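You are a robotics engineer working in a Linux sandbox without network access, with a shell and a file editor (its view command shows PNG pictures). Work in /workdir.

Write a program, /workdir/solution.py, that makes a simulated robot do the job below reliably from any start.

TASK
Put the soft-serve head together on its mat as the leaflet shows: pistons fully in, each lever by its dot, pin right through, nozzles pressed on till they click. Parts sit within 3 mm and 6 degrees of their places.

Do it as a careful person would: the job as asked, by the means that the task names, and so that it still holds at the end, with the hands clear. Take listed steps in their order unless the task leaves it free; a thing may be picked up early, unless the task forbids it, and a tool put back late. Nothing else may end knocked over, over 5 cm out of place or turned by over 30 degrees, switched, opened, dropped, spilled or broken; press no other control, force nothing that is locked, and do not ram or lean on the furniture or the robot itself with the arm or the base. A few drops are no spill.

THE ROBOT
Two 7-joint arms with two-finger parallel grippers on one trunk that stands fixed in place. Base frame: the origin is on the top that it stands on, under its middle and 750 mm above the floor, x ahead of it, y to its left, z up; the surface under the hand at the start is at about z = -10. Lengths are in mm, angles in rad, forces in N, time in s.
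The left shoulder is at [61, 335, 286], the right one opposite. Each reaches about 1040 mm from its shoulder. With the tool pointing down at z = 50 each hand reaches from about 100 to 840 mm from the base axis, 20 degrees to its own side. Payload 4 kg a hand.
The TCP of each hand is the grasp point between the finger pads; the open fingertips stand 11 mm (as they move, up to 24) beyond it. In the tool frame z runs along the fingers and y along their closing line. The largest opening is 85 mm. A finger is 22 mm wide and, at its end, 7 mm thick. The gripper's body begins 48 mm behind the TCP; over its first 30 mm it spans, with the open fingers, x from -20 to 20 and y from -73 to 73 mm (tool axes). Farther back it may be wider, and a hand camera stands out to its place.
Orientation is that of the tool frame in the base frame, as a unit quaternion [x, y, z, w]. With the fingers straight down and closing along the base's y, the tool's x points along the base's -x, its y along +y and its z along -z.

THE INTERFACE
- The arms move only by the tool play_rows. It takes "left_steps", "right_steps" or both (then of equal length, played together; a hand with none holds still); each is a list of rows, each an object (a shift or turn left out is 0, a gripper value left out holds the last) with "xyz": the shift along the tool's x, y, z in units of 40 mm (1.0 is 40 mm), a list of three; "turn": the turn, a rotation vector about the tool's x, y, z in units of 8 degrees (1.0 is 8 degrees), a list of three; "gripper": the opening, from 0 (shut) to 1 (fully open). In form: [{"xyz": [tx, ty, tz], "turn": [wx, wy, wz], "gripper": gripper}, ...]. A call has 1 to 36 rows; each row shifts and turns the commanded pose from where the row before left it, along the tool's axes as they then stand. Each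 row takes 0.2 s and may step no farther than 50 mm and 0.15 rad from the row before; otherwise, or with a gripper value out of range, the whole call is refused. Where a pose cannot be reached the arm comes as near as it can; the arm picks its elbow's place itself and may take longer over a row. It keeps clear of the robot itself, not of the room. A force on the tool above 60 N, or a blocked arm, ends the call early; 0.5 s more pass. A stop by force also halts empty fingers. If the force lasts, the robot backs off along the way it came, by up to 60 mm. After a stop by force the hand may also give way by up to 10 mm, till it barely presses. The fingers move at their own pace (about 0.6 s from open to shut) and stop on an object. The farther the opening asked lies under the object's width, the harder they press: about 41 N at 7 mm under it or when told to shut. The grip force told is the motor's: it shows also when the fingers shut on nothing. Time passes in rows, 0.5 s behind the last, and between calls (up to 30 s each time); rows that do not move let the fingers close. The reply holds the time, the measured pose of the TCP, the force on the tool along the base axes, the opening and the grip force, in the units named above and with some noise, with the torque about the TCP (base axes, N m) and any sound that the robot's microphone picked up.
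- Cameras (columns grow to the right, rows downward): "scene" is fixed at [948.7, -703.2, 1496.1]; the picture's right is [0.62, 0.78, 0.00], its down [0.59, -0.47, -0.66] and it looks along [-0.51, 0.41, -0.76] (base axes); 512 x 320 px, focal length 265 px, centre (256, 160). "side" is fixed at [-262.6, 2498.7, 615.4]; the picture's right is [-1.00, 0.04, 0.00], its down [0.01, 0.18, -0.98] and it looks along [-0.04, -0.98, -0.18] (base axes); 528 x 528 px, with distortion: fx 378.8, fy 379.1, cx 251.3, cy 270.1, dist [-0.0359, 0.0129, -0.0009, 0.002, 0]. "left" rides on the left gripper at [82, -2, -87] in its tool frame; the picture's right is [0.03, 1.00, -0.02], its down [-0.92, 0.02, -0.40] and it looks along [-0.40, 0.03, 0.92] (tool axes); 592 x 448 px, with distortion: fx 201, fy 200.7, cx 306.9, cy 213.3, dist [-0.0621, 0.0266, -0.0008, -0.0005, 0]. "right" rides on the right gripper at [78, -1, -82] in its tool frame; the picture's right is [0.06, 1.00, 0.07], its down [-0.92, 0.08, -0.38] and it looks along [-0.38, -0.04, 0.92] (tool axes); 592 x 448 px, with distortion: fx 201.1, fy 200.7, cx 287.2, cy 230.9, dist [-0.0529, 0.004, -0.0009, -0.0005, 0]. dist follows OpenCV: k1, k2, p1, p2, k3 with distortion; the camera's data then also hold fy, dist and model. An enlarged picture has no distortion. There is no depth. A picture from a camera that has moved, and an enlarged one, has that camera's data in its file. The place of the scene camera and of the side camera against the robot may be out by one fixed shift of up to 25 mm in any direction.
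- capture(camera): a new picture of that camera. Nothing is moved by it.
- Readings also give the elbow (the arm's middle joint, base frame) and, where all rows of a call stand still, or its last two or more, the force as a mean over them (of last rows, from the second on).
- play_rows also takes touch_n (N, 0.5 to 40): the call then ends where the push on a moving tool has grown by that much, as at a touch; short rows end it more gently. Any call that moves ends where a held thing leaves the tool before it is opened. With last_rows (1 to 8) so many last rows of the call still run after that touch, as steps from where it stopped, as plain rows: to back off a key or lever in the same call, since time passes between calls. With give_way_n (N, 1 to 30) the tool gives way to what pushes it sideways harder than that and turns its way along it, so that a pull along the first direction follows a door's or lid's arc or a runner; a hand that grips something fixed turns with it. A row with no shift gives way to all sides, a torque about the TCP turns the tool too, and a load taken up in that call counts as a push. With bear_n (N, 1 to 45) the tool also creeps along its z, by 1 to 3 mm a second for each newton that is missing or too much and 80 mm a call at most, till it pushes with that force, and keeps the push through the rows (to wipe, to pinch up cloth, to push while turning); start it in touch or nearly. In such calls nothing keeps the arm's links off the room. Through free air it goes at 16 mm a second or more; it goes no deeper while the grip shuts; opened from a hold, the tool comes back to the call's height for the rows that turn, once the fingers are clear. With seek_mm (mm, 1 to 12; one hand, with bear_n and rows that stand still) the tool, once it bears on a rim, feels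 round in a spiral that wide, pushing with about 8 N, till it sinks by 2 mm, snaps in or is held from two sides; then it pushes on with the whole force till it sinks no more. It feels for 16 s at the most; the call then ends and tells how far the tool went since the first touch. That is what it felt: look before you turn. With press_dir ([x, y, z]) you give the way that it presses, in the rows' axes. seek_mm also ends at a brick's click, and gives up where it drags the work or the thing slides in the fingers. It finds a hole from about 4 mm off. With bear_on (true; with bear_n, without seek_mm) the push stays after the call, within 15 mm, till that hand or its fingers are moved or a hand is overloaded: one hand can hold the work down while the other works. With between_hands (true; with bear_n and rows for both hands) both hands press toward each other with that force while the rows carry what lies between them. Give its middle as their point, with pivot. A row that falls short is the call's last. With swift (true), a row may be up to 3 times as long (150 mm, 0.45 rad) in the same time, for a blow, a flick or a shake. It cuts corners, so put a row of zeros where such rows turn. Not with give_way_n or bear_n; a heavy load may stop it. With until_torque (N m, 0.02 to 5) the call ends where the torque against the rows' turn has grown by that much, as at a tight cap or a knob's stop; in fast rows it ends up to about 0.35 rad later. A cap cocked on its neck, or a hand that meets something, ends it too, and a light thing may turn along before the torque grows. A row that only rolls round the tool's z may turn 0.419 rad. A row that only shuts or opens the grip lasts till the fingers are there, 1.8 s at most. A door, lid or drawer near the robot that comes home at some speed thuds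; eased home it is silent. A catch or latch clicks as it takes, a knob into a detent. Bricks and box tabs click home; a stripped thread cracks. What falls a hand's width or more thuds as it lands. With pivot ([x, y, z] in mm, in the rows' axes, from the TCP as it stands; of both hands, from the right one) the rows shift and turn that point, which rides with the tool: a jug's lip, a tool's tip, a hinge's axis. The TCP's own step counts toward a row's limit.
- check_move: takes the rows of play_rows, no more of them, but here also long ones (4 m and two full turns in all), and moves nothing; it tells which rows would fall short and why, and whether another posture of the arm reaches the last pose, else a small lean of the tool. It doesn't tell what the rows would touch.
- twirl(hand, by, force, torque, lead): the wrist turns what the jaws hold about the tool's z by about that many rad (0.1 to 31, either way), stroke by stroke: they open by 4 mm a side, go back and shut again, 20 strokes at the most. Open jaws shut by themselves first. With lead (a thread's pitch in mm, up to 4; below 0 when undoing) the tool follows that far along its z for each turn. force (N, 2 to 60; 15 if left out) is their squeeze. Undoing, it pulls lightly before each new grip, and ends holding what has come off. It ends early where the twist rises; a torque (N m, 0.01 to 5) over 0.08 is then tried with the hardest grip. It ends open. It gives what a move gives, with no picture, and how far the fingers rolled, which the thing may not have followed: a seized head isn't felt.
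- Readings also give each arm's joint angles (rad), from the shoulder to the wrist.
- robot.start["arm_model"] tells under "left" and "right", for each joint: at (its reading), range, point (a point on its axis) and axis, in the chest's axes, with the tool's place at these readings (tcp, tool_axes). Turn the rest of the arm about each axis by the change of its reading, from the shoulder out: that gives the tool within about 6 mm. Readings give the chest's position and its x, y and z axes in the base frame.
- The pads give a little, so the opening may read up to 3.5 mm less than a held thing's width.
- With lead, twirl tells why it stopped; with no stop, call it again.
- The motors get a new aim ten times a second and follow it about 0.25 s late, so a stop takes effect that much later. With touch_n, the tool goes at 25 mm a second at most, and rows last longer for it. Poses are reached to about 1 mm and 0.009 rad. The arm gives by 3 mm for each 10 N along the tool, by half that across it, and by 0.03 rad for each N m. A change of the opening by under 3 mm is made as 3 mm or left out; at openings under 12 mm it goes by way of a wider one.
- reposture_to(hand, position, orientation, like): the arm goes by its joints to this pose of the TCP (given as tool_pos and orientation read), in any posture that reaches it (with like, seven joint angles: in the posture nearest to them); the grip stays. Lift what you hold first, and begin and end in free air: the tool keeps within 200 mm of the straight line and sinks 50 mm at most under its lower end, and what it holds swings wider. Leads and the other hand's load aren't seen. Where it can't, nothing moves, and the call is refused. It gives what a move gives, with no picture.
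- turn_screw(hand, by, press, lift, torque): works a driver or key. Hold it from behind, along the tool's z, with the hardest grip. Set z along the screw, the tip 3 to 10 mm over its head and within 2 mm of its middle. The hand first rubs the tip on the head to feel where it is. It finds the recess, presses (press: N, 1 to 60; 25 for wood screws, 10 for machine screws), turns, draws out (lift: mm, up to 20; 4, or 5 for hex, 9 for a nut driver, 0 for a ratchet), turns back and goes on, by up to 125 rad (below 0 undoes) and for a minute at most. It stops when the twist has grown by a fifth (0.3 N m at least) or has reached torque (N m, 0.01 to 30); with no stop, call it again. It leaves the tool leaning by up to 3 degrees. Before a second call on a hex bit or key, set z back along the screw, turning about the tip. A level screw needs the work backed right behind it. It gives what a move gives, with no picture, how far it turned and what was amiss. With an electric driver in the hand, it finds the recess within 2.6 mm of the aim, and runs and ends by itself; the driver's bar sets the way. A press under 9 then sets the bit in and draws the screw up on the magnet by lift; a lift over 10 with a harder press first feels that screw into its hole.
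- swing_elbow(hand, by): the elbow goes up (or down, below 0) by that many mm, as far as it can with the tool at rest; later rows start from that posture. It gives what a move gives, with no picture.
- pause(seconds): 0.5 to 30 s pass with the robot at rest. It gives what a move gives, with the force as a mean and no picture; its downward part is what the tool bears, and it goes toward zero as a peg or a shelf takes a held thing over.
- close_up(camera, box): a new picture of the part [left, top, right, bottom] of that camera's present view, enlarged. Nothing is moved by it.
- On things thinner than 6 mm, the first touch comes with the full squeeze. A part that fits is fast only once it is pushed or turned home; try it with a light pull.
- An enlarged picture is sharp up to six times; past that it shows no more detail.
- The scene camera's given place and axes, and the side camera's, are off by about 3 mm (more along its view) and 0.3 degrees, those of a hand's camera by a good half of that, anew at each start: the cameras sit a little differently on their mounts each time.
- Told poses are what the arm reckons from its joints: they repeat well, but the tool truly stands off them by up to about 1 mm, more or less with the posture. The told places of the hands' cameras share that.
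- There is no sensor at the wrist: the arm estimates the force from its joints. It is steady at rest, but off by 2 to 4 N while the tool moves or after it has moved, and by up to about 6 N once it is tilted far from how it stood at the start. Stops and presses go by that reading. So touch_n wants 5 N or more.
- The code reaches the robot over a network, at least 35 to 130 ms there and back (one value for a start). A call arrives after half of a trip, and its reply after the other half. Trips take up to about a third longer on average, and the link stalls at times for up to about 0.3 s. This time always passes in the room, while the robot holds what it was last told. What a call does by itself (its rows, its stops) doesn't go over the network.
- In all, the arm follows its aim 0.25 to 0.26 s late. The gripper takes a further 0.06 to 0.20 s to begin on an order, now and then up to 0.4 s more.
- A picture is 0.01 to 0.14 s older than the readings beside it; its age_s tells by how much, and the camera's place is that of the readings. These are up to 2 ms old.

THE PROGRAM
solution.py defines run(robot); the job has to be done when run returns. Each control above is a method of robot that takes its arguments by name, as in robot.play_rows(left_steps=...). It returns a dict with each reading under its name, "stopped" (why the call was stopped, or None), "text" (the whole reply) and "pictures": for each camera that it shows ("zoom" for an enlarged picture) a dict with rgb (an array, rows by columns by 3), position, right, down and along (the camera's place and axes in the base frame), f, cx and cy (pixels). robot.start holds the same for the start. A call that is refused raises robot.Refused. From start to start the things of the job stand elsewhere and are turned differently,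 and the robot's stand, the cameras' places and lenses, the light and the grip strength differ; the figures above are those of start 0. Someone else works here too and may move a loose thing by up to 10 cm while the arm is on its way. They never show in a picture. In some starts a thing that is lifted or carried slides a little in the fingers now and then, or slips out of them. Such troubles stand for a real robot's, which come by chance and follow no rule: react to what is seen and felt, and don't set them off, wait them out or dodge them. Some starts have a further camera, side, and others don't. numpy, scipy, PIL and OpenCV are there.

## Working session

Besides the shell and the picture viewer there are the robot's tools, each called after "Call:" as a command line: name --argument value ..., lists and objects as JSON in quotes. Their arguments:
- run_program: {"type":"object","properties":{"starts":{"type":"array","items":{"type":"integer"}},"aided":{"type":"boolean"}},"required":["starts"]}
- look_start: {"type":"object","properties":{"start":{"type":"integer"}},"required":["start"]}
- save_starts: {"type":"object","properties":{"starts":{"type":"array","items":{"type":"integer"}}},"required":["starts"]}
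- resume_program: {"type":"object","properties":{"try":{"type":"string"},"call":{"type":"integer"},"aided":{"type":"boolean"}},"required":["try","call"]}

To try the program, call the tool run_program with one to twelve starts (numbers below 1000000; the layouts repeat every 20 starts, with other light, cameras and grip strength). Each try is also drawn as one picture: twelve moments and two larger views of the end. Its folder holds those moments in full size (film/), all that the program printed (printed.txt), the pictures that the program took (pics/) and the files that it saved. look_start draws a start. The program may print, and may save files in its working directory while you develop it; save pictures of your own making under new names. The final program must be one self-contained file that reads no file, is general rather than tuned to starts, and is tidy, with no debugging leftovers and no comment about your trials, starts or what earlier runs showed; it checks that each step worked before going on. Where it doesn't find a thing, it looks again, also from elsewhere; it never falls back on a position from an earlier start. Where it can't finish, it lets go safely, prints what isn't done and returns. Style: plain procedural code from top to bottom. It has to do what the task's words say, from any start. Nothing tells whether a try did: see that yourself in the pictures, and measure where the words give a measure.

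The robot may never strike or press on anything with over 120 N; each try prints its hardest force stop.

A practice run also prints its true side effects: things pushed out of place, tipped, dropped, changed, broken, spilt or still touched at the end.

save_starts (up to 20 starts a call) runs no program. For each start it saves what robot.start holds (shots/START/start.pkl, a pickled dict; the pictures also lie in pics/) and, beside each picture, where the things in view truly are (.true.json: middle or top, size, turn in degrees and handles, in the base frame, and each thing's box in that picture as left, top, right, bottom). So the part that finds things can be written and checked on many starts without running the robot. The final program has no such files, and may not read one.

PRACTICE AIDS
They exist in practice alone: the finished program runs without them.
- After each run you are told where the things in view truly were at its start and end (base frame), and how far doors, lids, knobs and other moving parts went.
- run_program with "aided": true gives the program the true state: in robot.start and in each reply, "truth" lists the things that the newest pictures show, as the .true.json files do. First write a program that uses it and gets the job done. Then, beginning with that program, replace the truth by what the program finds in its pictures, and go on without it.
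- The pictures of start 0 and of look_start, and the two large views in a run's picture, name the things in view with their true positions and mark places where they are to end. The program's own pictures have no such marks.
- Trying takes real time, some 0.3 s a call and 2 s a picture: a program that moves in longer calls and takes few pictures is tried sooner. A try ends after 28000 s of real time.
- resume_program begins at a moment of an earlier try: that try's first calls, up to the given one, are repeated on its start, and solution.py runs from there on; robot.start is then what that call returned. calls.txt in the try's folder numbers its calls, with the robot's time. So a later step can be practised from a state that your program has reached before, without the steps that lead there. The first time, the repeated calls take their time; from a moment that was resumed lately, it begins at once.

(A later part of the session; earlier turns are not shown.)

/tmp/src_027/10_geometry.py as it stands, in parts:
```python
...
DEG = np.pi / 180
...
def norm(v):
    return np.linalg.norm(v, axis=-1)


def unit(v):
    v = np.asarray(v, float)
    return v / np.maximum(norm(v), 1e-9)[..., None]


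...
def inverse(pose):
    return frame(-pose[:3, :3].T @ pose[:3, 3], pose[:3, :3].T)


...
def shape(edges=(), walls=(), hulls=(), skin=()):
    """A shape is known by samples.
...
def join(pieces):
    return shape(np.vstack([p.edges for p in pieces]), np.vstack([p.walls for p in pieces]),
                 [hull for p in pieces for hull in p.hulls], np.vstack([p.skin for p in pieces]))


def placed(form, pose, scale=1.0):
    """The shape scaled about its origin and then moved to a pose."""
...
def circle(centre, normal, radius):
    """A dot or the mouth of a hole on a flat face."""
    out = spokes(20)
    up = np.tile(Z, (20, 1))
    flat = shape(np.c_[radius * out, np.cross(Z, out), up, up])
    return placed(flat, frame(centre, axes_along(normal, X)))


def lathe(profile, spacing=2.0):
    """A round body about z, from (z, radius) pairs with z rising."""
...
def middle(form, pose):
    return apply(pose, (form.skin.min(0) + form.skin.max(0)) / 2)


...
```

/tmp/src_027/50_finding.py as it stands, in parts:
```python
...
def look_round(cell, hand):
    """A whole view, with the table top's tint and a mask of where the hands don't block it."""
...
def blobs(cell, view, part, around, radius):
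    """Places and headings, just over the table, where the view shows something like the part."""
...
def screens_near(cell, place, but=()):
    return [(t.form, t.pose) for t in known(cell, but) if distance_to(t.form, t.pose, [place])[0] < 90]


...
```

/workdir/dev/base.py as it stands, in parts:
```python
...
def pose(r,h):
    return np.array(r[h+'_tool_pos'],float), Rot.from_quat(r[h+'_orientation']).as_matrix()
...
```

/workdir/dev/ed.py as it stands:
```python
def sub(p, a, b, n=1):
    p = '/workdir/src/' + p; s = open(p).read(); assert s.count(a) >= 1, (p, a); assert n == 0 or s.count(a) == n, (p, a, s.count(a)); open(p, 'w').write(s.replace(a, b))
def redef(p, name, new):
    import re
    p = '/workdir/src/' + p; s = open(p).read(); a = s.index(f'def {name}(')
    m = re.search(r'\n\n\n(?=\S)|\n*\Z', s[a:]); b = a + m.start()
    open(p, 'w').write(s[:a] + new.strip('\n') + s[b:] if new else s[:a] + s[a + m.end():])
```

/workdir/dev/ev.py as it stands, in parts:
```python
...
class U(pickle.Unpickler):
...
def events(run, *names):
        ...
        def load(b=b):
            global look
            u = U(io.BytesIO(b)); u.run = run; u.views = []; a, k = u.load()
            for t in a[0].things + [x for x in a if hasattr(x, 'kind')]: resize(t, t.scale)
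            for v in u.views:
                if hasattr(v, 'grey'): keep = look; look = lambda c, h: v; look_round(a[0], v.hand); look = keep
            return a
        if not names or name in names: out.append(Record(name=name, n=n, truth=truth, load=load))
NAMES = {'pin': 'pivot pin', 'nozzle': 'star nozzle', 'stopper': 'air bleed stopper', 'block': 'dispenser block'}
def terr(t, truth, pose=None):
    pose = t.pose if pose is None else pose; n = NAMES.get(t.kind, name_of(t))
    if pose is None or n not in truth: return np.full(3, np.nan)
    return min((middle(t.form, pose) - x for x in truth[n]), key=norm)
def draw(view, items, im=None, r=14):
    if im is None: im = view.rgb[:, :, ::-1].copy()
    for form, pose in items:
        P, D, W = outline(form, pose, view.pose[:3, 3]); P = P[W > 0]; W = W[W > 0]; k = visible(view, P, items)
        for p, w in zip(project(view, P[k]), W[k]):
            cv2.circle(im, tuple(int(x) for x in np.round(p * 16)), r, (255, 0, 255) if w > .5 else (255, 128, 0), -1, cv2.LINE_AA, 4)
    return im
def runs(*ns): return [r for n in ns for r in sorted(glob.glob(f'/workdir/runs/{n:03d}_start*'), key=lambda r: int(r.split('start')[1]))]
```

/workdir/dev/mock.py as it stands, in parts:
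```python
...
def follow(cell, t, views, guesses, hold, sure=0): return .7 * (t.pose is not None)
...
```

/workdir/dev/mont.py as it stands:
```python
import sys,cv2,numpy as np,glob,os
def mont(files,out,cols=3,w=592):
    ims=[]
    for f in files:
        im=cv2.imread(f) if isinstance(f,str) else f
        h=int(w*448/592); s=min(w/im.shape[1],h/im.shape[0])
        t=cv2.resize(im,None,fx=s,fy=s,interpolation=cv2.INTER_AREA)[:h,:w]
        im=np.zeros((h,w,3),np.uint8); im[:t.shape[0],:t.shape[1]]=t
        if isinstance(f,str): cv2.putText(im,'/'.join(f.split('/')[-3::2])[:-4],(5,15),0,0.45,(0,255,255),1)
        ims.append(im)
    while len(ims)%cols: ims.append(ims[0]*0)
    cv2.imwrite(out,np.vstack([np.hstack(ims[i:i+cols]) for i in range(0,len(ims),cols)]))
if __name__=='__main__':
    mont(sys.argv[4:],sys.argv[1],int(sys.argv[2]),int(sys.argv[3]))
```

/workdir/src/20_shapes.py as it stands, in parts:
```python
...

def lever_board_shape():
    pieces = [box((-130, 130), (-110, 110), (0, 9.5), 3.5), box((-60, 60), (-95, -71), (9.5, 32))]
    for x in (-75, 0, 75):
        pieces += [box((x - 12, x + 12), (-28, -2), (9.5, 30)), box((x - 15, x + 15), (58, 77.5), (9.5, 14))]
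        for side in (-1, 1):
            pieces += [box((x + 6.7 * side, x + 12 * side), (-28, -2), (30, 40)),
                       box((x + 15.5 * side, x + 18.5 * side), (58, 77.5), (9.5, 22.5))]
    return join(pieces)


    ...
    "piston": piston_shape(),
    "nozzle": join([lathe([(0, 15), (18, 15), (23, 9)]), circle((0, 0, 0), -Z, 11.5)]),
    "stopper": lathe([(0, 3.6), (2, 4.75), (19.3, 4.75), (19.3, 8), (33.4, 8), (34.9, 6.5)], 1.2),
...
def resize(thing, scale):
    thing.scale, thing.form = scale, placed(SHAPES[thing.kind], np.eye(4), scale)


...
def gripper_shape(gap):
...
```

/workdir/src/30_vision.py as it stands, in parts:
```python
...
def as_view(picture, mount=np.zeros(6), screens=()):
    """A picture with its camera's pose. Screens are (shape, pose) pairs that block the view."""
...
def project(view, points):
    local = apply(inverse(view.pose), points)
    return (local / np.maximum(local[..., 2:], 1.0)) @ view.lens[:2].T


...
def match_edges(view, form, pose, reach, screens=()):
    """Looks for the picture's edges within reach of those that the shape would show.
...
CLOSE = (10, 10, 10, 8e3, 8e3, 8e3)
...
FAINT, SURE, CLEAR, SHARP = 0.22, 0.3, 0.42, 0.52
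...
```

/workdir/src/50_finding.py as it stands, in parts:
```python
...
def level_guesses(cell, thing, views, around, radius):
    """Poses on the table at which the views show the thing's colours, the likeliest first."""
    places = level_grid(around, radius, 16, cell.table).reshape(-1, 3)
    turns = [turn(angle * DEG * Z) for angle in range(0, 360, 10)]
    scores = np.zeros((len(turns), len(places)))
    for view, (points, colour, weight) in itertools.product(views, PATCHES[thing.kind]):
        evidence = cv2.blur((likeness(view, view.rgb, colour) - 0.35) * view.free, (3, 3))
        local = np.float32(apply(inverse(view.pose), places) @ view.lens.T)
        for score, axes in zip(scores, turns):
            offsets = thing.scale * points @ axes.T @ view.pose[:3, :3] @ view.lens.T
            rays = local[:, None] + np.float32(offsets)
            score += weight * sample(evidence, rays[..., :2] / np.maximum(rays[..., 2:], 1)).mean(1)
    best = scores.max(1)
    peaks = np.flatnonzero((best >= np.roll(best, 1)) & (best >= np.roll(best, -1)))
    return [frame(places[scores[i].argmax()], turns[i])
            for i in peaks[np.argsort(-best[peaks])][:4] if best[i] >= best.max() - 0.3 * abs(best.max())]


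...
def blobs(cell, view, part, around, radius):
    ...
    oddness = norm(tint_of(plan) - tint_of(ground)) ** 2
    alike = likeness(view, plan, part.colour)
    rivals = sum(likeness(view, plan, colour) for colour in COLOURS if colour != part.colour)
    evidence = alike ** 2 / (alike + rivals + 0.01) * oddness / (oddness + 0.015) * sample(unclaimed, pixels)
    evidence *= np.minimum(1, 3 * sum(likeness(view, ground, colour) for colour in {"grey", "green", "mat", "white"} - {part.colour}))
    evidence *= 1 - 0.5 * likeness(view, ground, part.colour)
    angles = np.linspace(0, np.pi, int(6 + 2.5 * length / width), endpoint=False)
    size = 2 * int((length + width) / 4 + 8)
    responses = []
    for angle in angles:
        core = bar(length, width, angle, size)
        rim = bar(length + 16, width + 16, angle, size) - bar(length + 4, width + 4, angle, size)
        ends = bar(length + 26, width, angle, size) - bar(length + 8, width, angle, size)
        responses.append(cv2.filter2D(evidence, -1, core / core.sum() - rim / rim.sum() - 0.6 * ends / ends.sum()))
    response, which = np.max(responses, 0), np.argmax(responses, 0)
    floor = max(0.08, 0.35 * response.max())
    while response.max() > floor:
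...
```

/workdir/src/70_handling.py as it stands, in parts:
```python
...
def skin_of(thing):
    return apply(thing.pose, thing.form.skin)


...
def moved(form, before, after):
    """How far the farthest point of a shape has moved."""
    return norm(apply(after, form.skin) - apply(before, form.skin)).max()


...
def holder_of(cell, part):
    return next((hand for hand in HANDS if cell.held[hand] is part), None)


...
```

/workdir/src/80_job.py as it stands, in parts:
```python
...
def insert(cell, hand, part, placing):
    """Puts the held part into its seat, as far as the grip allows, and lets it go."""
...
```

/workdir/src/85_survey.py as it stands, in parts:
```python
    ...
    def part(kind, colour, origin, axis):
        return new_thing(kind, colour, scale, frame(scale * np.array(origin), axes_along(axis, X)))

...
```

```bash
cd /workdir && cat > dev/noz.py <<'EOF'
exec(open('/workdir/dev/ev.py').read())
out = []
def crop(v, t, im):
    px = project(v, skin_of(t)); c = px.mean(0); h = int(np.ptp(px, axis=0).max() * 0.65)
    return cv2.resize(cv2.getRectSubPix(im, (2 * h, 2 * h), tuple(map(float, c))), (390, 390), interpolation=cv2.INTER_CUBIC)
for run in runs(28, 27):
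    k = 0
    for e in events(run, 'follow'):
        if not 150 < e.n < 330: continue
        u = U(io.BytesIO(b'')); 
        a = e.load(); cell, t, views, g = a[:4]
        if t.kind != 'nozzle' or len(views) != 1 or views[0].lens[0, 0] < 520: continue
        s = follow(*a); v = views[0]
        c = unit(v.pose[:3, 3] - t.pose[:3, 3]) @ t.pose[:3, 2]
        im = (255 * (v.rgb[:, :, ::-1] / 255.) ** 0.5).astype(np.uint8)
        out.append((c, s, run[-3:], e.n, crop(v, t, draw(v, [(t.form, t.pose)], im, 10))))
        k += 1
        if k > 1: break
    if len(out) > 28: break
out.sort(key=lambda o: o[0]); sel = out[:4] + out[-8:]
print([(round(o[0], 2), round(o[1], 2), o[2], o[3]) for o in sel])
cv2.imwrite('/workdir/v/a.jpg', np.vstack([np.hstack([o[4] for o in sel[i:i + 4]]) for i in (0, 4, 8)]))
EOF
time python dev/noz.py
```

```text
[(np.float64(-0.6), np.float64(0.58), '163', 176), (np.float64(-0.6), np.float64(0.61), '146', 172), (np.float64(-0.58), np.float64(0.52), '161', 222), (np.float64(-0.58), np.float64(0.58), '147', 177), (np.float64(0.51), np.float64(0.68), '174', 199), (np.float64(0.52), np.float64(0.69), '164', 177), (np.float64(0.53), np.float64(0.65), '176', 168), (np.float64(0.54), np.float64(0.67), '162', 177), (np.float64(0.67), np.float64(0.66), '164', 183), (np.float64(0.69), np.float64(0.63), '176', 174), (np.float64(0.69), np.float64(0.65), '162', 183), (np.float64(0.69), np.float64(0.7), '174', 205)]
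real	0m8.409s
user	0m7.032s
sys	0m0.453s
```

View /workdir/v/a.jpg

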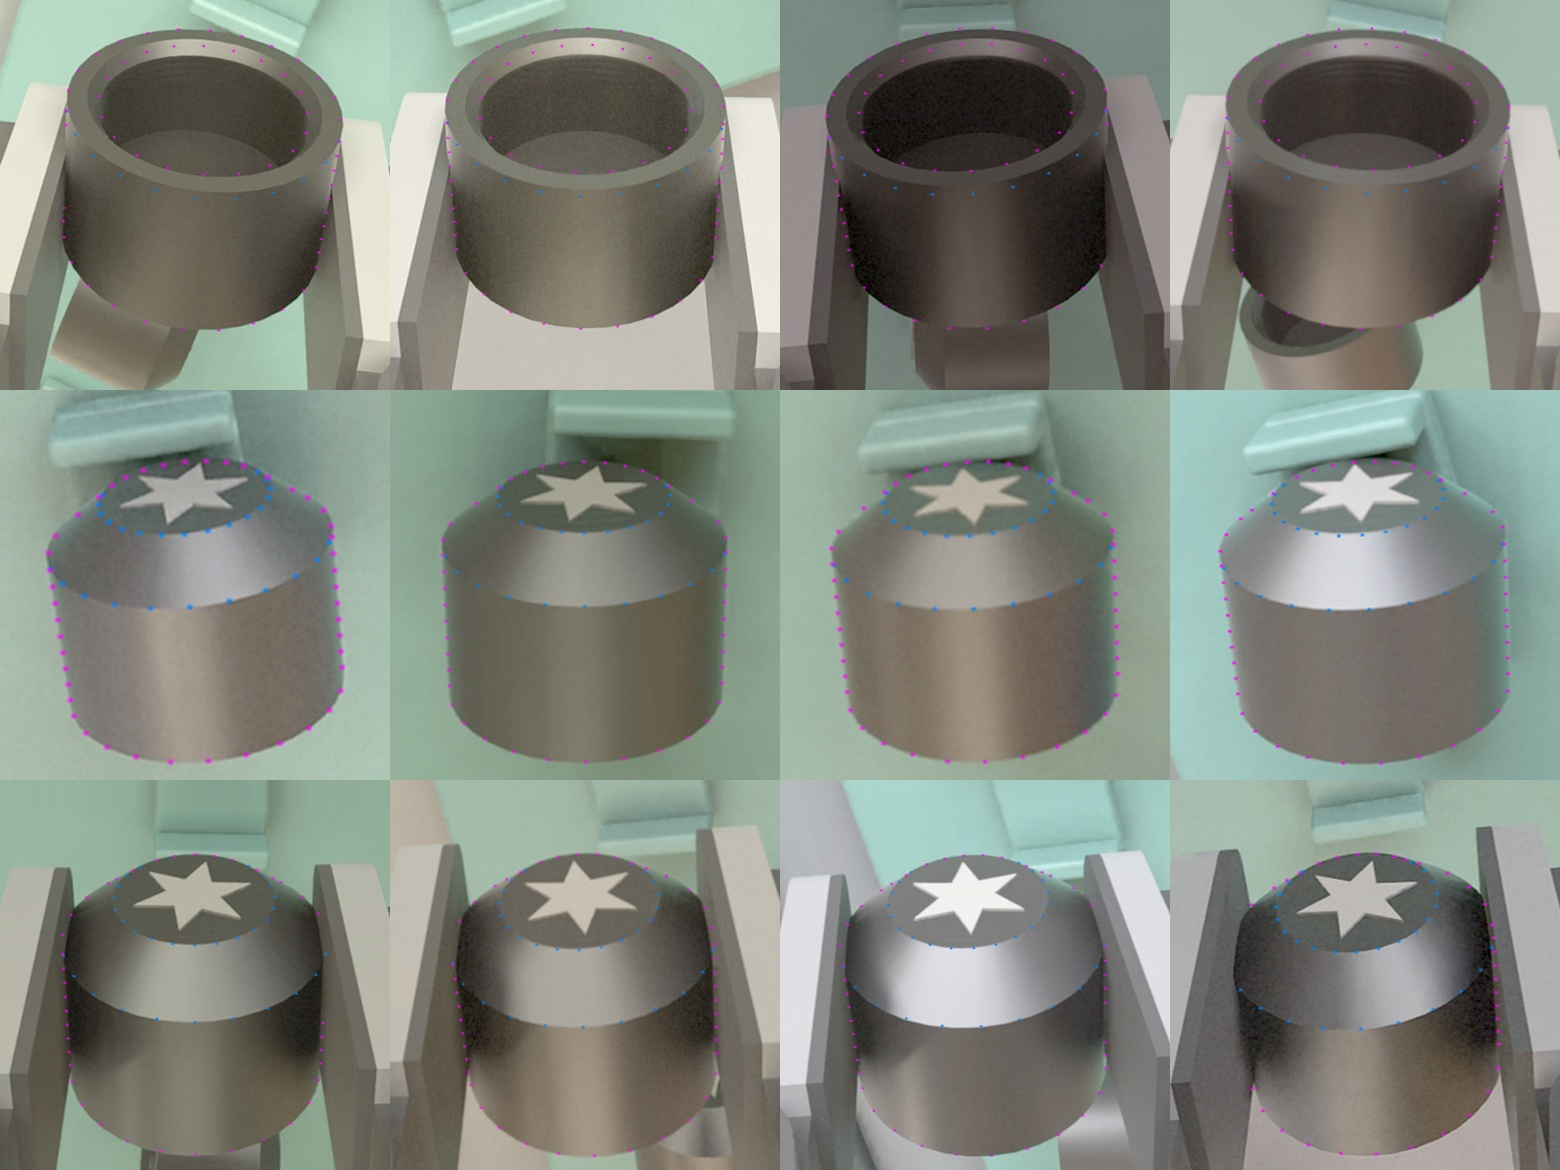

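```bash
cd /workdir && sed -n 82,96p src/10_geometry.py; cat > dev/noz2.py <<'EOF'
exec(open('/workdir/dev/ev.py').read())
def noz(r1, r2, d):
    body, core = (lathe([(z, 15), (18, 15), (23, 9)]) for z in (0, d))
    return join([shape(body.edges, body.walls, core.hulls, body.skin), circle((0, 0, 0), -Z, r1)] + ([circle((0, 0, d), -Z, r2)] if r2 else []))
data = []
for run in runs(28, 27):
    k = 0
    for e in events(run, 'follow'):
        if not 150 < e.n < 300 or k > 2: continue
        a = e.load(); cell, t, views, g = a[:4]
        if t.kind != 'nozzle' or len(views) != 1 or len(g) > 1 or not holder_of(cell, t): continue
        if unit(views[0].pose[:3, 3] - t.pose[:3, 3]) @ t.pose[:3, 2] < -0.3: data.append((a, e.truth, t.pose.copy())); k += 1
print(len(data))
for p in [(11.5, 0, 0.01), (13, 0, 0.01), (13, 11.5, 1.5), (12.8, 11.3, 1.5), (12.8, 11.3, 1.8), (12.6, 11.3, 1.5), (12.8, 11.1, 1.5), (12.8, 11.3, 1.2)]:
    S, E, T = [], [], []
    for a, truth, p0 in data:
        cell, t, views, g = a[:4]; t.form = placed(noz(*p), np.eye(4), t.scale); t.pose = p0
        for _ in range(3): s = follow(cell, t, views, [t.pose], CLOSE)
        tool = views[0].tool; S.append(s); E.append(terr(t, truth) @ tool[:3, :3]); T.append(np.cross(p0[:3, 2], t.pose[:3, 2]) @ tool[:3, 1] / DEG)
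    print(p, np.mean(S).round(3), np.min(S).round(2), np.nanmean(E, 0), np.nanstd(E, 0), 'tilt change', np.mean(T).round(2), np.std(T).round(2))
EOF
time python dev/noz2.py
```

```text
# ---------------------------------------------------------------- shapes

def shape(edges=(), walls=(), hulls=(), skin=()):
    """A shape is known by samples.

    edges: place, direction and the normals of the two faces that meet there.
    walls: centre, axis, radius and taper of round surfaces.
    hulls: the planes of convex pieces.  skin: points all over it.
    """
    hulls = list(hulls)
    return Record(edges=np.reshape(edges, (-1, 12)), walls=np.reshape(walls, (-1, 8)),
                  hulls=hulls, skin=np.reshape(skin, (-1, 3)),
                  planes=np.vstack(hulls + [np.zeros((0, 4))]),
                  firsts=np.cumsum([0] + [len(hull) for hull in hulls])[:-1])

55
(11.5, 0, 0.01) 0.536 0.43 [-0.72  0.    1.06] [0.63 0.5  0.94] tilt change 0.84 1.21
(13, 0, 0.01) 0.61 0.44 [-0.17  0.03  0.3 ] [0.64 0.47 1.09] tilt change -1.85 1.1
(13, 11.5, 1.5) 0.614 0.43 [-0.12  0.02  0.23] [0.64 0.47 1.09] tilt change -2.15 1.13
(12.8, 11.3, 1.5) 0.622 0.43 [-0.09  0.04  0.23] [0.64 0.47 1.08] tilt change -1.65 1.13
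(12.8, 11.3, 1.8) 0.605 0.4 [0.01 0.06 0.12] [0.64 0.47 1.1 ] tilt change -1.66 1.12
(12.6, 11.3, 1.5) 0.616 0.41 [-0.1   0.04  0.24] [0.63 0.47 1.07] tilt change -1.33 1.12
(12.8, 11.1, 1.5) 0.617 0.42 [-0.04  0.05  0.18] [0.64 0.47 1.09] tilt change -1.55 1.14
(12.8, 11.3, 1.2) 0.619 0.46 [-0.23  0.01  0.36] [0.63 0.47 1.07] tilt change -1.62 1.14
real	0m34.081s
user	0m33.027s
sys	0m1.108s
```

```bash
cd /workdir && cat > /tmp/e.py <<'EOF'
exec(open('/workdir/dev/ed.py').read())
sub('20_shapes.py', '''def lever_board_shape():''', '''def nozzle_shape():
    """Its mouth has a chamfer, which only the body behind it can hide."""
    body, behind = (lathe([(z, 15), (18, 15), (23, 9)]) for z in (0, 1.4))
    return join([shape(body.edges, body.walls, behind.hulls, body.skin),
                 circle((0, 0, 0), -Z, 12.8), circle((0, 0, 1.4), -Z, 11.3)])


def lever_board_shape():''')
sub('20_shapes.py', '''join([lathe([(0, 15), (18, 15), (23, 9)]), circle((0, 0, 0), -Z, 11.5)]),''', 'nozzle_shape(),')
EOF
python /tmp/e.py; cat > dev/slip.py <<'EOF'
"""slip searches in check_grip: slip.py run..."""
exec(open('/workdir/dev/ev.py').read())
def parts_of(views, form, pose, screens):
    found = wanted = 0
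    for view in views:
        if m := match_edges(view, form, pose, 0.7, screens):
            near = np.exp(-0.5 * (m.off / np.maximum(0.49, m.pixel)) ** 2)
            found += (m.weights * m.clarity * near).sum(); wanted += m.weights.sum()
    return f'{found:.0f}/{wanted:.0f}'
for run in runs(*map(int, sys.argv[1:])):
    for e in events(run, 'follow'):
        if not any(f'#{e.n} ' in l and ' 833 ' in l for l in open(run + '/log.txt')): continue
        a = e.load(); cell, t, views, g = a[:4]
        if len(g) != 833: continue
        sc = screens_near(cell, middle(t.form, t.pose), [t])
        s0 = follow(cell, t, views, [t.pose], CLOSE, 0); p0 = t.pose; e0 = terr(t, e.truth)
        s1 = follow(cell, t, views, g, CLOSE, 0); e1 = terr(t, e.truth)
        ang = np.arccos(min(1, p0[:3, 2] @ t.pose[:3, 2])) / DEG
        if s1 > s0 + 0.03 and moved(t.form, p0, t.pose) > 1.5 or norm(e0) > 4:
            print(run[-12:], e.n, t.kind, len(views), f'{s0:.2f} {parts_of(views, t.form, p0, sc)} e{norm(e0):.1f} -> {s1:.2f} {parts_of(views, t.form, t.pose, sc)} e{norm(e1):.1f} {ang:.0f}deg', 'TAKEN' * int(s1 > max(s0 + .1, SURE)), flush=True)
EOF
(python dev/slip.py 28 21 > /tmp/a.txt & python dev/slip.py 27 24 > /tmp/b.txt; wait); cat /tmp/a.txt /tmp/b.txt
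```

```text
028_start161 348 stopper 1 0.50 40/75 e1.1 -> 0.55 42/71 e3.1 14deg 
028_start161 385 lever 1 0.52 82/152 e4.5 -> 0.52 82/152 e7.4 0deg 
028_start161 391 lever 1 0.48 84/169 e3.1 -> 0.61 99/159 e1.7 1deg TAKEN
028_start161 510 pin 1 0.40 56/135 e2.1 -> 0.43 54/121 e5.5 15deg 
028_start161 519 pin 2 0.40 120/294 e2.3 -> 0.47 137/288 e2.0 0deg 
028_start162 225 nozzle 1 0.52 30/53 e1.6 -> 0.57 25/38 e2.9 29deg 
028_start166 321 stopper 1 0.50 34/63 e1.1 -> 0.60 47/73 e0.3 10deg 
028_start168 204 nozzle 1 0.54 28/46 e0.9 -> 0.59 23/34 e6.3 33deg 
028_start168 206 nozzle 1 0.36 15/37 e6.8 -> 0.59 48/76 e1.8 32deg TAKEN
028_start168 208 nozzle 1 0.49 32/60 e4.4 -> 0.41 17/37 e2.8 22deg 
028_start168 212 nozzle 1 0.48 32/62 e5.1 -> 0.35 12/30 e2.6 21deg 
028_start168 216 nozzle 1 0.50 33/62 e4.6 -> 0.43 31/67 e8.6 5deg 
028_start168 224 nozzle 1 0.54 44/77 e2.8 -> 0.58 48/78 e0.6 1deg 
028_start170 190 nozzle 1 0.46 44/91 e1.2 -> 0.49 36/67 e6.7 5deg 
028_start170 335 stopper 1 0.46 35/70 e1.7 -> 0.54 46/81 e1.0 9deg 
028_start174 533 pin 2 0.36 115/319 e1.6 -> 0.40 129/317 e1.9 1deg 
028_start176 330 stopper 1 0.49 33/61 e2.0 -> 0.56 38/63 e7.1 2deg 
028_start176 394 lever 1 0.47 68/139 e1.6 -> 0.51 79/148 e3.0 0deg 
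028_start176 541 pin 1 0.38 58/147 e1.2 -> 0.44 45/97 e5.9 33deg 
028_start176 552 pin 2 0.40 105/255 e1.2 -> 0.45 119/258 e0.4 1deg 
028_start179 179 nozzle 1 0.52 33/57 e1.7 -> 0.56 24/37 e0.8 27deg 
027_start140 498 pin 1 0.36 51/134 e1.9 -> 0.40 57/138 e3.1 5deg 
027_start141 208 nozzle 1 0.42 35/78 e3.1 -> 0.46 35/70 e3.8 8deg 
027_start141 291 stopper 1 0.49 43/81 e2.9 -> 0.55 42/71 e3.9 17deg 
027_start141 385 stopper 1 0.52 34/60 e2.7 -> 0.64 48/71 e1.3 8deg TAKEN
027_start141 428 lever 1 0.40 46/110 e3.3 -> 0.55 63/110 e0.7 5deg TAKEN
027_start146 346 stopper 1 0.51 38/70 e4.6 -> 0.68 51/71 e0.5 7deg TAKEN
027_start147 189 nozzle 1 0.49 24/44 e2.5 -> 0.58 24/36 e10.4 33deg 
027_start147 218 nozzle 1 0.54 31/53 e2.5 -> 0.60 32/49 e9.4 33deg 
027_start149 222 nozzle 1 0.52 29/51 e0.7 -> 0.62 24/34 e2.4 32deg TAKEN
027_start149 224 nozzle 1 0.40 16/36 e1.9 -> 0.55 48/83 e2.2 31deg TAKEN
027_start149 228 nozzle 1 0.36 15/37 e2.4 -> 0.61 52/79 e0.4 31deg TAKEN
027_start149 478 lever 1 0.48 91/184 e1.9 -> 0.53 103/190 e6.1 9deg 
027_start149 482 lever 2 0.43 173/394 e4.0 -> 0.53 216/399 e0.7 9deg TAKEN
027_start150 293 nozzle 1 0.47 42/83 e2.9 -> 0.51 45/84 e1.1 0deg 
027_start150 299 nozzle 1 0.44 39/83 e3.1 -> 0.52 46/84 e1.4 1deg 
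027_start150 301 nozzle 1 0.41 31/70 e4.2 -> 0.39 31/74 e4.4 2deg 
027_start150 305 nozzle 1 0.38 33/81 e3.7 -> 0.46 40/80 e1.2 1deg 
027_start150 385 stopper 1 0.52 34/61 e0.7 -> 0.59 41/64 e4.9 6deg 
027_start150 387 stopper 1 0.47 33/64 e0.8 -> 0.55 30/49 e3.9 1deg 
027_start150 413 stopper 1 0.49 31/59 e0.8 -> 0.62 35/51 e9.7 23deg TAKEN
027_start150 419 stopper 2 0.21 23/101 e9.2 -> 0.51 77/146 e0.6 26deg TAKEN
027_start151 192 nozzle 1 0.53 25/42 e1.7 -> 0.57 17/24 e7.2 37deg 
027_start155 181 nozzle 1 0.47 29/56 e1.6 -> 0.56 20/31 e1.0 27deg 
027_start155 183 nozzle 1 0.29 13/42 e1.2 -> 0.56 49/82 e1.4 26deg TAKEN
027_start155 185 nozzle 1 0.43 24/52 e1.7 -> 0.46 20/38 e1.4 28deg 
027_start155 388 lever 1 0.50 65/124 e1.8 -> 0.55 66/114 e1.9 1deg 
027_start155 542 pin 1 0.39 58/143 e2.1 -> 0.42 58/131 e11.6 8deg 
027_start155 545 pin 1 0.36 50/133 e2.7 -> 0.46 60/126 e11.3 9deg 
027_start155 548 pin 2 0.29 91/306 e9.6 -> 0.41 134/318 e0.8 7deg TAKEN
027_start158 269 stopper 1 0.50 38/71 e1.5 -> 0.57 37/60 e1.8 1deg 
024_start123 656 pin 2 0.41 118/281 e2.5 -> 0.46 133/282 e2.2 1deg 
024_start123 659 pin 2 0.38 115/300 e3.0 -> 0.42 128/300 e1.9 1deg 
024_start130 548 pin 1 0.26 29/105 e1.9 -> 0.29 32/104 e44.2 23deg 
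024_start130 737 pin 1 0.37 52/136 e0.4 -> 0.42 50/113 e2.8 15deg 
024_start135 313 stopper 2 0.42 38/87 e1.6 -> 0.63 65/97 e1.3 9deg TAKEN
```

```bash
cd /workdir && python dev/lg.py 028_start168 369 2000 'stand_aside|look_over|follow block|follow piston|recognise nozzle [012]?.% .*None' | cut -c1-170 | head -70
```

```text
622 #373 search  [nozzle] [ 420 -160   
652 #385 recognise nozzle 32% [379, 385] <[492.5 26.5 52.1] z[0.1 -1 -0.1] x[-0.2 -0.1 1]> err[67.3 114.4 32.6]
652 #385 pick_up nozzle 
652 #385 best_pick nozzle -> {hand=left tool=<[16.7 -4.5 4.2] z[-0.9 0.2 0.3] x[0.2 -0.1 1]> width=29.3 opening=45.3}
666 #388 f nozzle NO 0.17 g9 err[67.3 114.4 32.6] 
666 #388 LOSE the nozzle is no longer where it lay
666 #388 withdraw 
666 #388 fit_part piston 
666 #388 press_home piston 
669 #390 brace  right piston [
    475.0/0/x-1
678 #398 press  
    8.7/4/y8 8.5/9/y15 8.2/15/y23 9.2/1/y3
682 #402 press -> False
694 #412 fit_part piston 
694 #412 press_home piston 
699 #414 brace  right piston [
    525.8/-0/x-2
707 #422 press  
    12.7/4/y9 12.4/9/y15 12.1/14/y24 12.1/16/y27 13.0/1/y2
712 #427 press -> False
723 #437 fit_part nozzle 
726 #441 f nozzle NO 0.05 g
726 #441 f nozzle NO 0.16 g
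732 #445 f nozzle NO 0.02 g
732 #445 f nozzle NO 0.11 g
739 #449 f nozzle NO 0.04 g
739 #449 f nozzle NO 0.23 g
739 #449 find_again nozzle 
748 #451 search  [nozzle] [493.3   15.4
776 #474 recognise nozzle 31% [466, 474] None 
814 #490 recognise nozzle 31% [468, 490] None 
814 #493 search  [nozzle] [420 160   0]
839 #501 recognise nozzle 32% [496, 501] None 
839 #504 recognise nozzle 34% [497, 504] <[374.1 -25.1 31.9] z[0.9 0.2 -0.3] x[0.3 0.1 1]> err[-41.3 75.8 10.6]
839 #504 pick_up nozzle 
839 #504 best_pick nozzle -> {hand=left tool=<[14.9 4 -0.1] z[-0.8 -0.2 0.5] x[0.5 0.1 0.9]> width=29.3 opening=45.3}
850 #507 f nozzle 0.38 g9 err[-41.2 76.6 9.5] 
    44.6/-1/z-2
855 #511 close_on left nozzle -> False
855 #511 let_go left 45.3 
857 #513 LOSE the nozzle didn't come between the fingers
857 #513 withdraw 
857 #513 fit_part nozzle 
864 #518 f nozzle NO 0.07 g
864 #518 f nozzle NO 0.19 g
871 #522 f nozzle NO 0.03 g
871 #522 f nozzle NO 0.08 g
883 #527 f nozzle NO 0.09 g
883 #527 f nozzle NO 0.24 g
883 #527 find_again nozzle 
893 #529 search  [nozzle] [384.77 -22.4
946 #570 recognise nozzle 33% [558, 570] <[350 -42.2 50.8] z[0.9 0.2 0.3] x[-0.3 0 0.9]> err[-65.5 58.6 36.5]
946 #570 pick_up nozzle 
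946 #570 best_pick nozzle -> {hand=right tool=<[14.4 0 18.5] z[-1 0 -0.3] x[0.3 0 -1]> width=29.3 opening=45.3}
961 #573 f nozzle NO 0.21 g9 err[-65.5 58.6 36.5] 
961 #573 LOSE the nozzle is no longer where it lay
961 #573 withdraw 
961 #573 fit_part nozzle 
970 #579 f nozzle NO 0.05 g
970 #579 f nozzle NO 0.16 g
977 #583 f nozzle NO 0.05 g
977 #583 f nozzle NO 0.08 g
984 #587 f nozzle NO 0.10 g
984 #587 f nozzle NO 0.28 g
984 #587 find_again nozzle 
994 #589 search  [nozzle] [360.47 -40.3
1046 #620 recognise nozzle 30% [605, 620] None 
1046 #620 recognise nozzle 32% [593, 620] None 
1072 #633 search  [nozzle] [ 420 -160   
```

```bash
cd /workdir && R=runs/028_start168; grep -n capture $R/calls.txt | awk -F'[: ]' '$2>330 && $2<400 {printf "%s ", $2}'; ls $R/pics | grep png | sed -n 1,3p; cat > dev/wide.py <<'EOF'
"""wide.py run from to: the whole views between these calls"""
import sys, glob, json; sys.path.insert(0, '/workdir/dev')
from mont import mont
run, a, b = '/workdir/runs/' + sys.argv[1], int(sys.argv[2]), int(sys.argv[3])
calls = [l.split() for l in open(run + '/calls.txt') if l.split()[0].isdigit()]
shots = [(int(c[0]), c[3]) for c in calls if c[3] in ('capture', 'close_up')]
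files = sorted(f for f in glob.glob(run + '/pics/*.png'))
print(len(shots), len(files), files[:6])
EOF
python dev/wide.py 028_start168 330 400; cat dev/mont.py
```

```text
333 338 344 349 355 365 375 380 000_left.png
000_right.png
000_scene.png
474 478 ['/workdir/runs/028_start168/pics/000_left.png', '/workdir/runs/028_start168/pics/000_right.png', '/workdir/runs/028_start168/pics/000_scene.png', '/workdir/runs/028_start168/pics/000_side.png', '/workdir/runs/028_start168/pics/010_zoom.png', '/workdir/runs/028_start168/pics/011_zoom.png']
import sys,cv2,numpy as np,glob,os
def mont(files,out,cols=3,w=592):
    ims=[]
    for f in files:
        im=cv2.imread(f) if isinstance(f,str) else f
        h=int(w*448/592); s=min(w/im.shape[1],h/im.shape[0])
        t=cv2.resize(im,None,fx=s,fy=s,interpolation=cv2.INTER_AREA)[:h,:w]
        im=np.zeros((h,w,3),np.uint8); im[:t.shape[0],:t.shape[1]]=t
        if isinstance(f,str): cv2.putText(im,'/'.join(f.split('/')[-3::2])[:-4],(5,15),0,0.45,(0,255,255),1)
        ims.append(im)
    while len(ims)%cols: ims.append(ims[0]*0)
    cv2.imwrite(out,np.vstack([np.hstack(ims[i:i+cols]) for i in range(0,len(ims),cols)]))
if __name__=='__main__':
    mont(sys.argv[4:],sys.argv[1],int(sys.argv[2]),int(sys.argv[3]))
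```

```bash
cd /workdir && R=runs/028_start168; python dev/mont.py v/a.jpg 3 520 $(for n in 333 338 344 349 355 365; do ls $R/pics/${n}_*.png; done)
```

```text
ls: cannot access 'runs/028_start168/pics/333_*.png': No such file or directory
ls: cannot access 'runs/028_start168/pics/338_*.png': No such file or directory
ls: cannot access 'runs/028_start168/pics/344_*.png': No such file or directory
ls: cannot access 'runs/028_start168/pics/355_*.png': No such file or directory
ls: cannot access 'runs/028_start168/pics/365_*.png': No such file or directory
```

View /workdir/v/a.jpg

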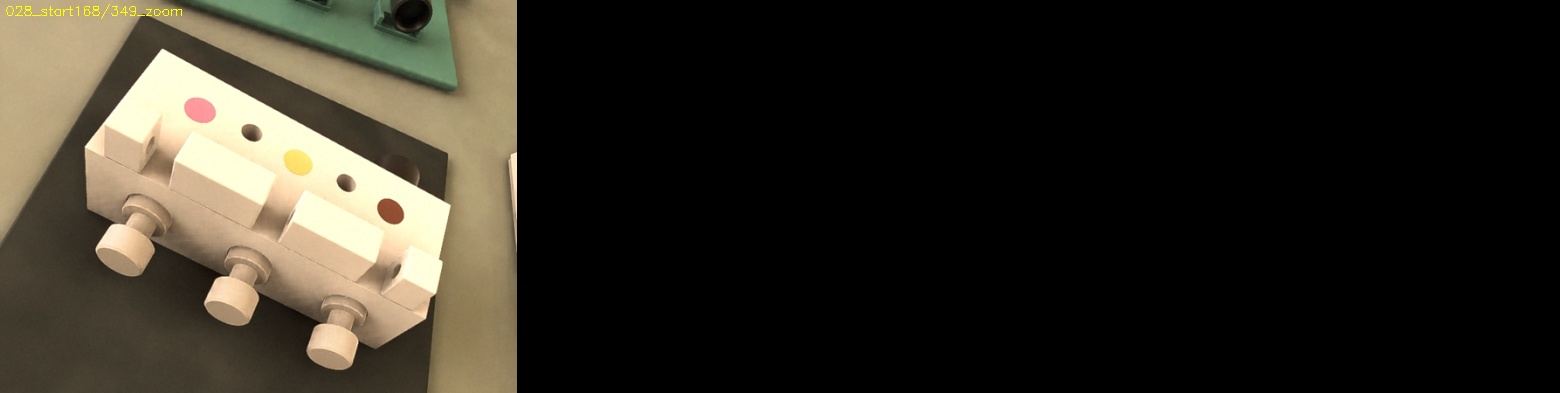

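```bash
cd /workdir && cat > dev/wide.py <<'EOF'
"""wide.py run from to: the whole views between these calls"""
import sys, glob, json; sys.path.insert(0, '/workdir/dev')
from mont import mont
run, a, b = '/workdir/runs/' + sys.argv[1], int(sys.argv[2]), int(sys.argv[3])
calls = [l.split() for l in open(run + '/calls.txt') if l.split()[0].isdigit()]
shots = [(int(c[0]), c[3]) for c in calls if c[3] in ('capture', 'close_up')]
files = sorted((f for f in glob.glob(run + '/pics/*.png') if '/000_' not in f), key=lambda f: int(f.split('/')[-1].split('_')[0]))
sel = [(n, f) for (n, k), f in zip(shots, files) if a <= n <= b and (k == 'capture' or len(sys.argv) > 4)][:6]
print([n for n, f in sel]); mont([f for n, f in sel], '/workdir/v/a.jpg', 3, 520)
EOF
python dev/wide.py 028_start168 330 400
```

```text
[333, 338, 344, 349, 355, 365]
```

View /workdir/v/a.jpg

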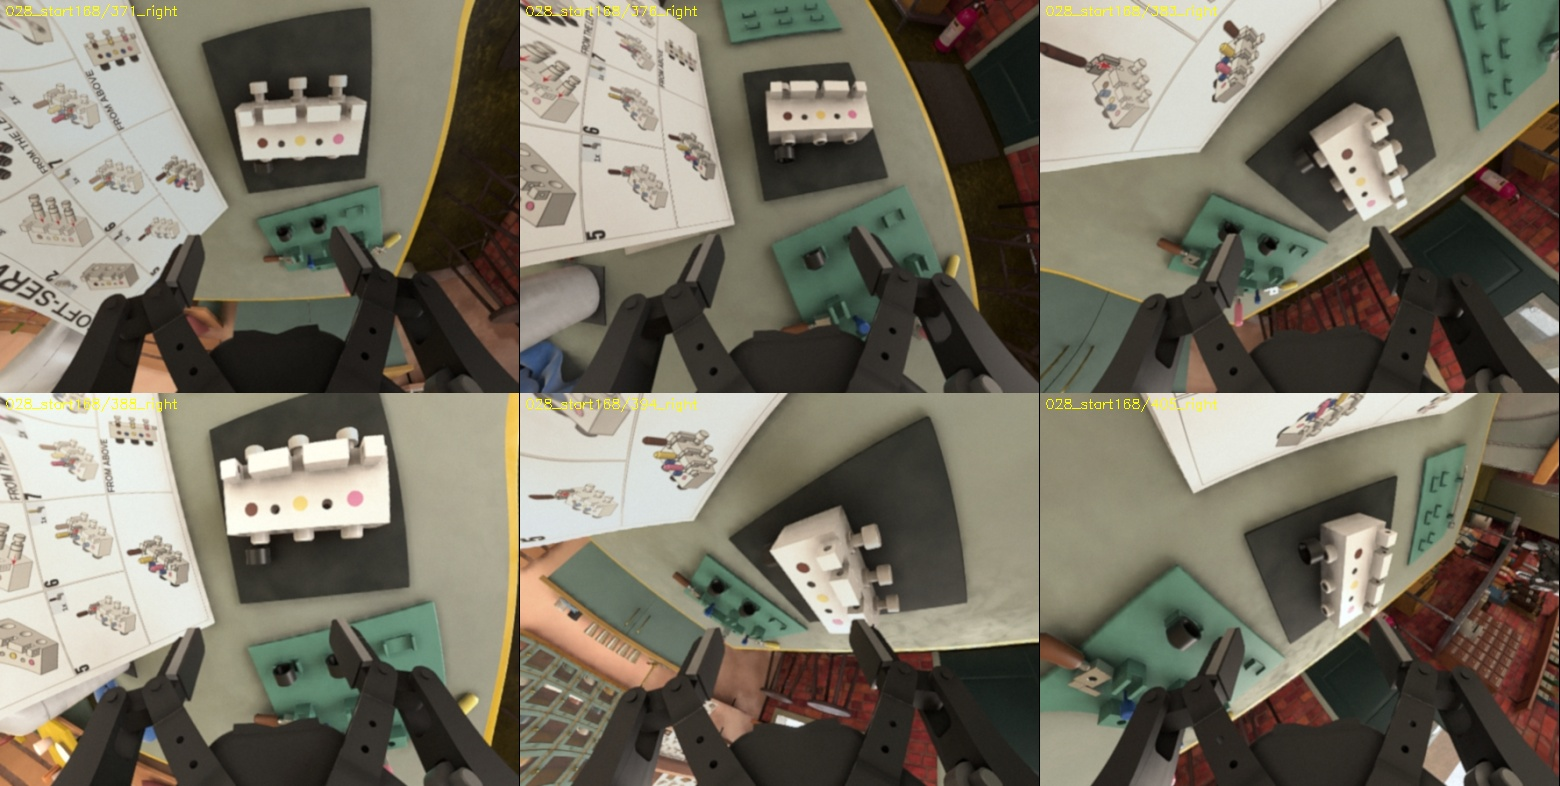

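```bash
cd /workdir && cat > dev/blob2.py <<'EOF'
exec(open('/workdir/dev/ev.py').read())
def wides(run, a, b):
    run = '/workdir/runs/' + run
    calls = [l.split() for l in open(run + '/calls.txt') if l.split()[0].isdigit()]
    shots = [(int(c[0]), c[3]) for c in calls if c[3] in ('capture', 'close_up')]
    files = sorted((f for f in glob.glob(run + '/pics/*.png') if '/000_' not in f), key=lambda f: int(f.split('/')[-1].split('_')[0]))
    return [(n, f) for (n, k), f in zip(shots, files) if a <= n <= b and k == 'capture']
def wide_view(cell, f):
    global look
    hand = f.split('_')[-1][:-4]; pic = dict(json.load(open(f[:-3] + 'json')), rgb=cv2.imread(f)[:, :, ::-1])
    v = as_view(pic, cell.mount[hand]); v.tool = v.told @ inverse(cell.camera[hand]); v.screens = [(gripper_shape(85), v.tool)]; v.hand = hand
    look = lambda c, h: v
    return look_round(cell, hand)
if __name__ == '__main__':
    run = '028_start168'; e = [e for e in events(run, 'recognise') if e.n > 335][0]; cell, part = e.load()[:2]
    truth = min(e.truth['star nozzle'], key=lambda p: norm(p - part.last_seen)); print(truth, part.last_seen, cell.table)
    rows = []
    for n, f in wides(run, 330, 370):
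        v = wide_view(cell, f); g = blobs(cell, v, part, part.last_seen, 330); first = next(g); L = dict(g.gi_frame.f_locals); L = {k: (x.copy() if isinstance(x, np.ndarray) else x) for k, x in L.items()}
        al = [first] + list(g); d = [norm(np.cross(unit(p - v.pose[:3, 3]), truth - v.pose[:3, 3])) for p, _ in al]
        print(n, np.round(d), L['response'].max().round(2), L['response'][145:185, 145:185].max().round(2))
        s = np.s_[100:230, 100:230]; g3 = lambda x: np.repeat((np.clip(x, 0, 1) * 255).astype(np.uint8)[..., None], 3, 2)
        rows.append(np.vstack([(255 * (L['plan'][s][..., ::-1] / 255) ** .6).astype(np.uint8), L['ground'][s][..., ::-1], g3(2 * L['evidence'][s])]))
    cv2.imwrite('/workdir/v/a.jpg', cv2.resize(np.hstack(rows), None, fx=2, fy=2))
EOF
python dev/blob2.py
```

```text
[426. -99.  18.] [432.41 -90.75  27.69] -2.5584372118801615
333 [173. 106.  81. 202. 155.  41. 140. 140. 155.  27.  60. 113. 163. 145.] 0.35 0.24
338 [114.  67.  80.  57. 127. 116. 141. 252.  41. 210. 140. 264. 134. 120. 257. 121. 235. 159. 184. 155.  97. 158. 166. 155. 147.] 0.35 0.19
344 [ 62. 170.  82.  48. 171.  92. 121. 145. 108. 157. 187. 133. 147.  49. 111.] 0.36 0.11
349 [ 26. 169.  50. 118. 145. 148. 152.  30. 173. 158. 122.  71.] 0.39 0.39
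355 [ 90.  72.  43.  55. 106. 131.  67.  37. 182. 120. 157.  48.  93. 102.] 0.36 0.2
365 [ 66.  95.  61.  76.  46.  27. 111.  58. 159. 125. 185. 102.  82.] 0.37 0.19
```

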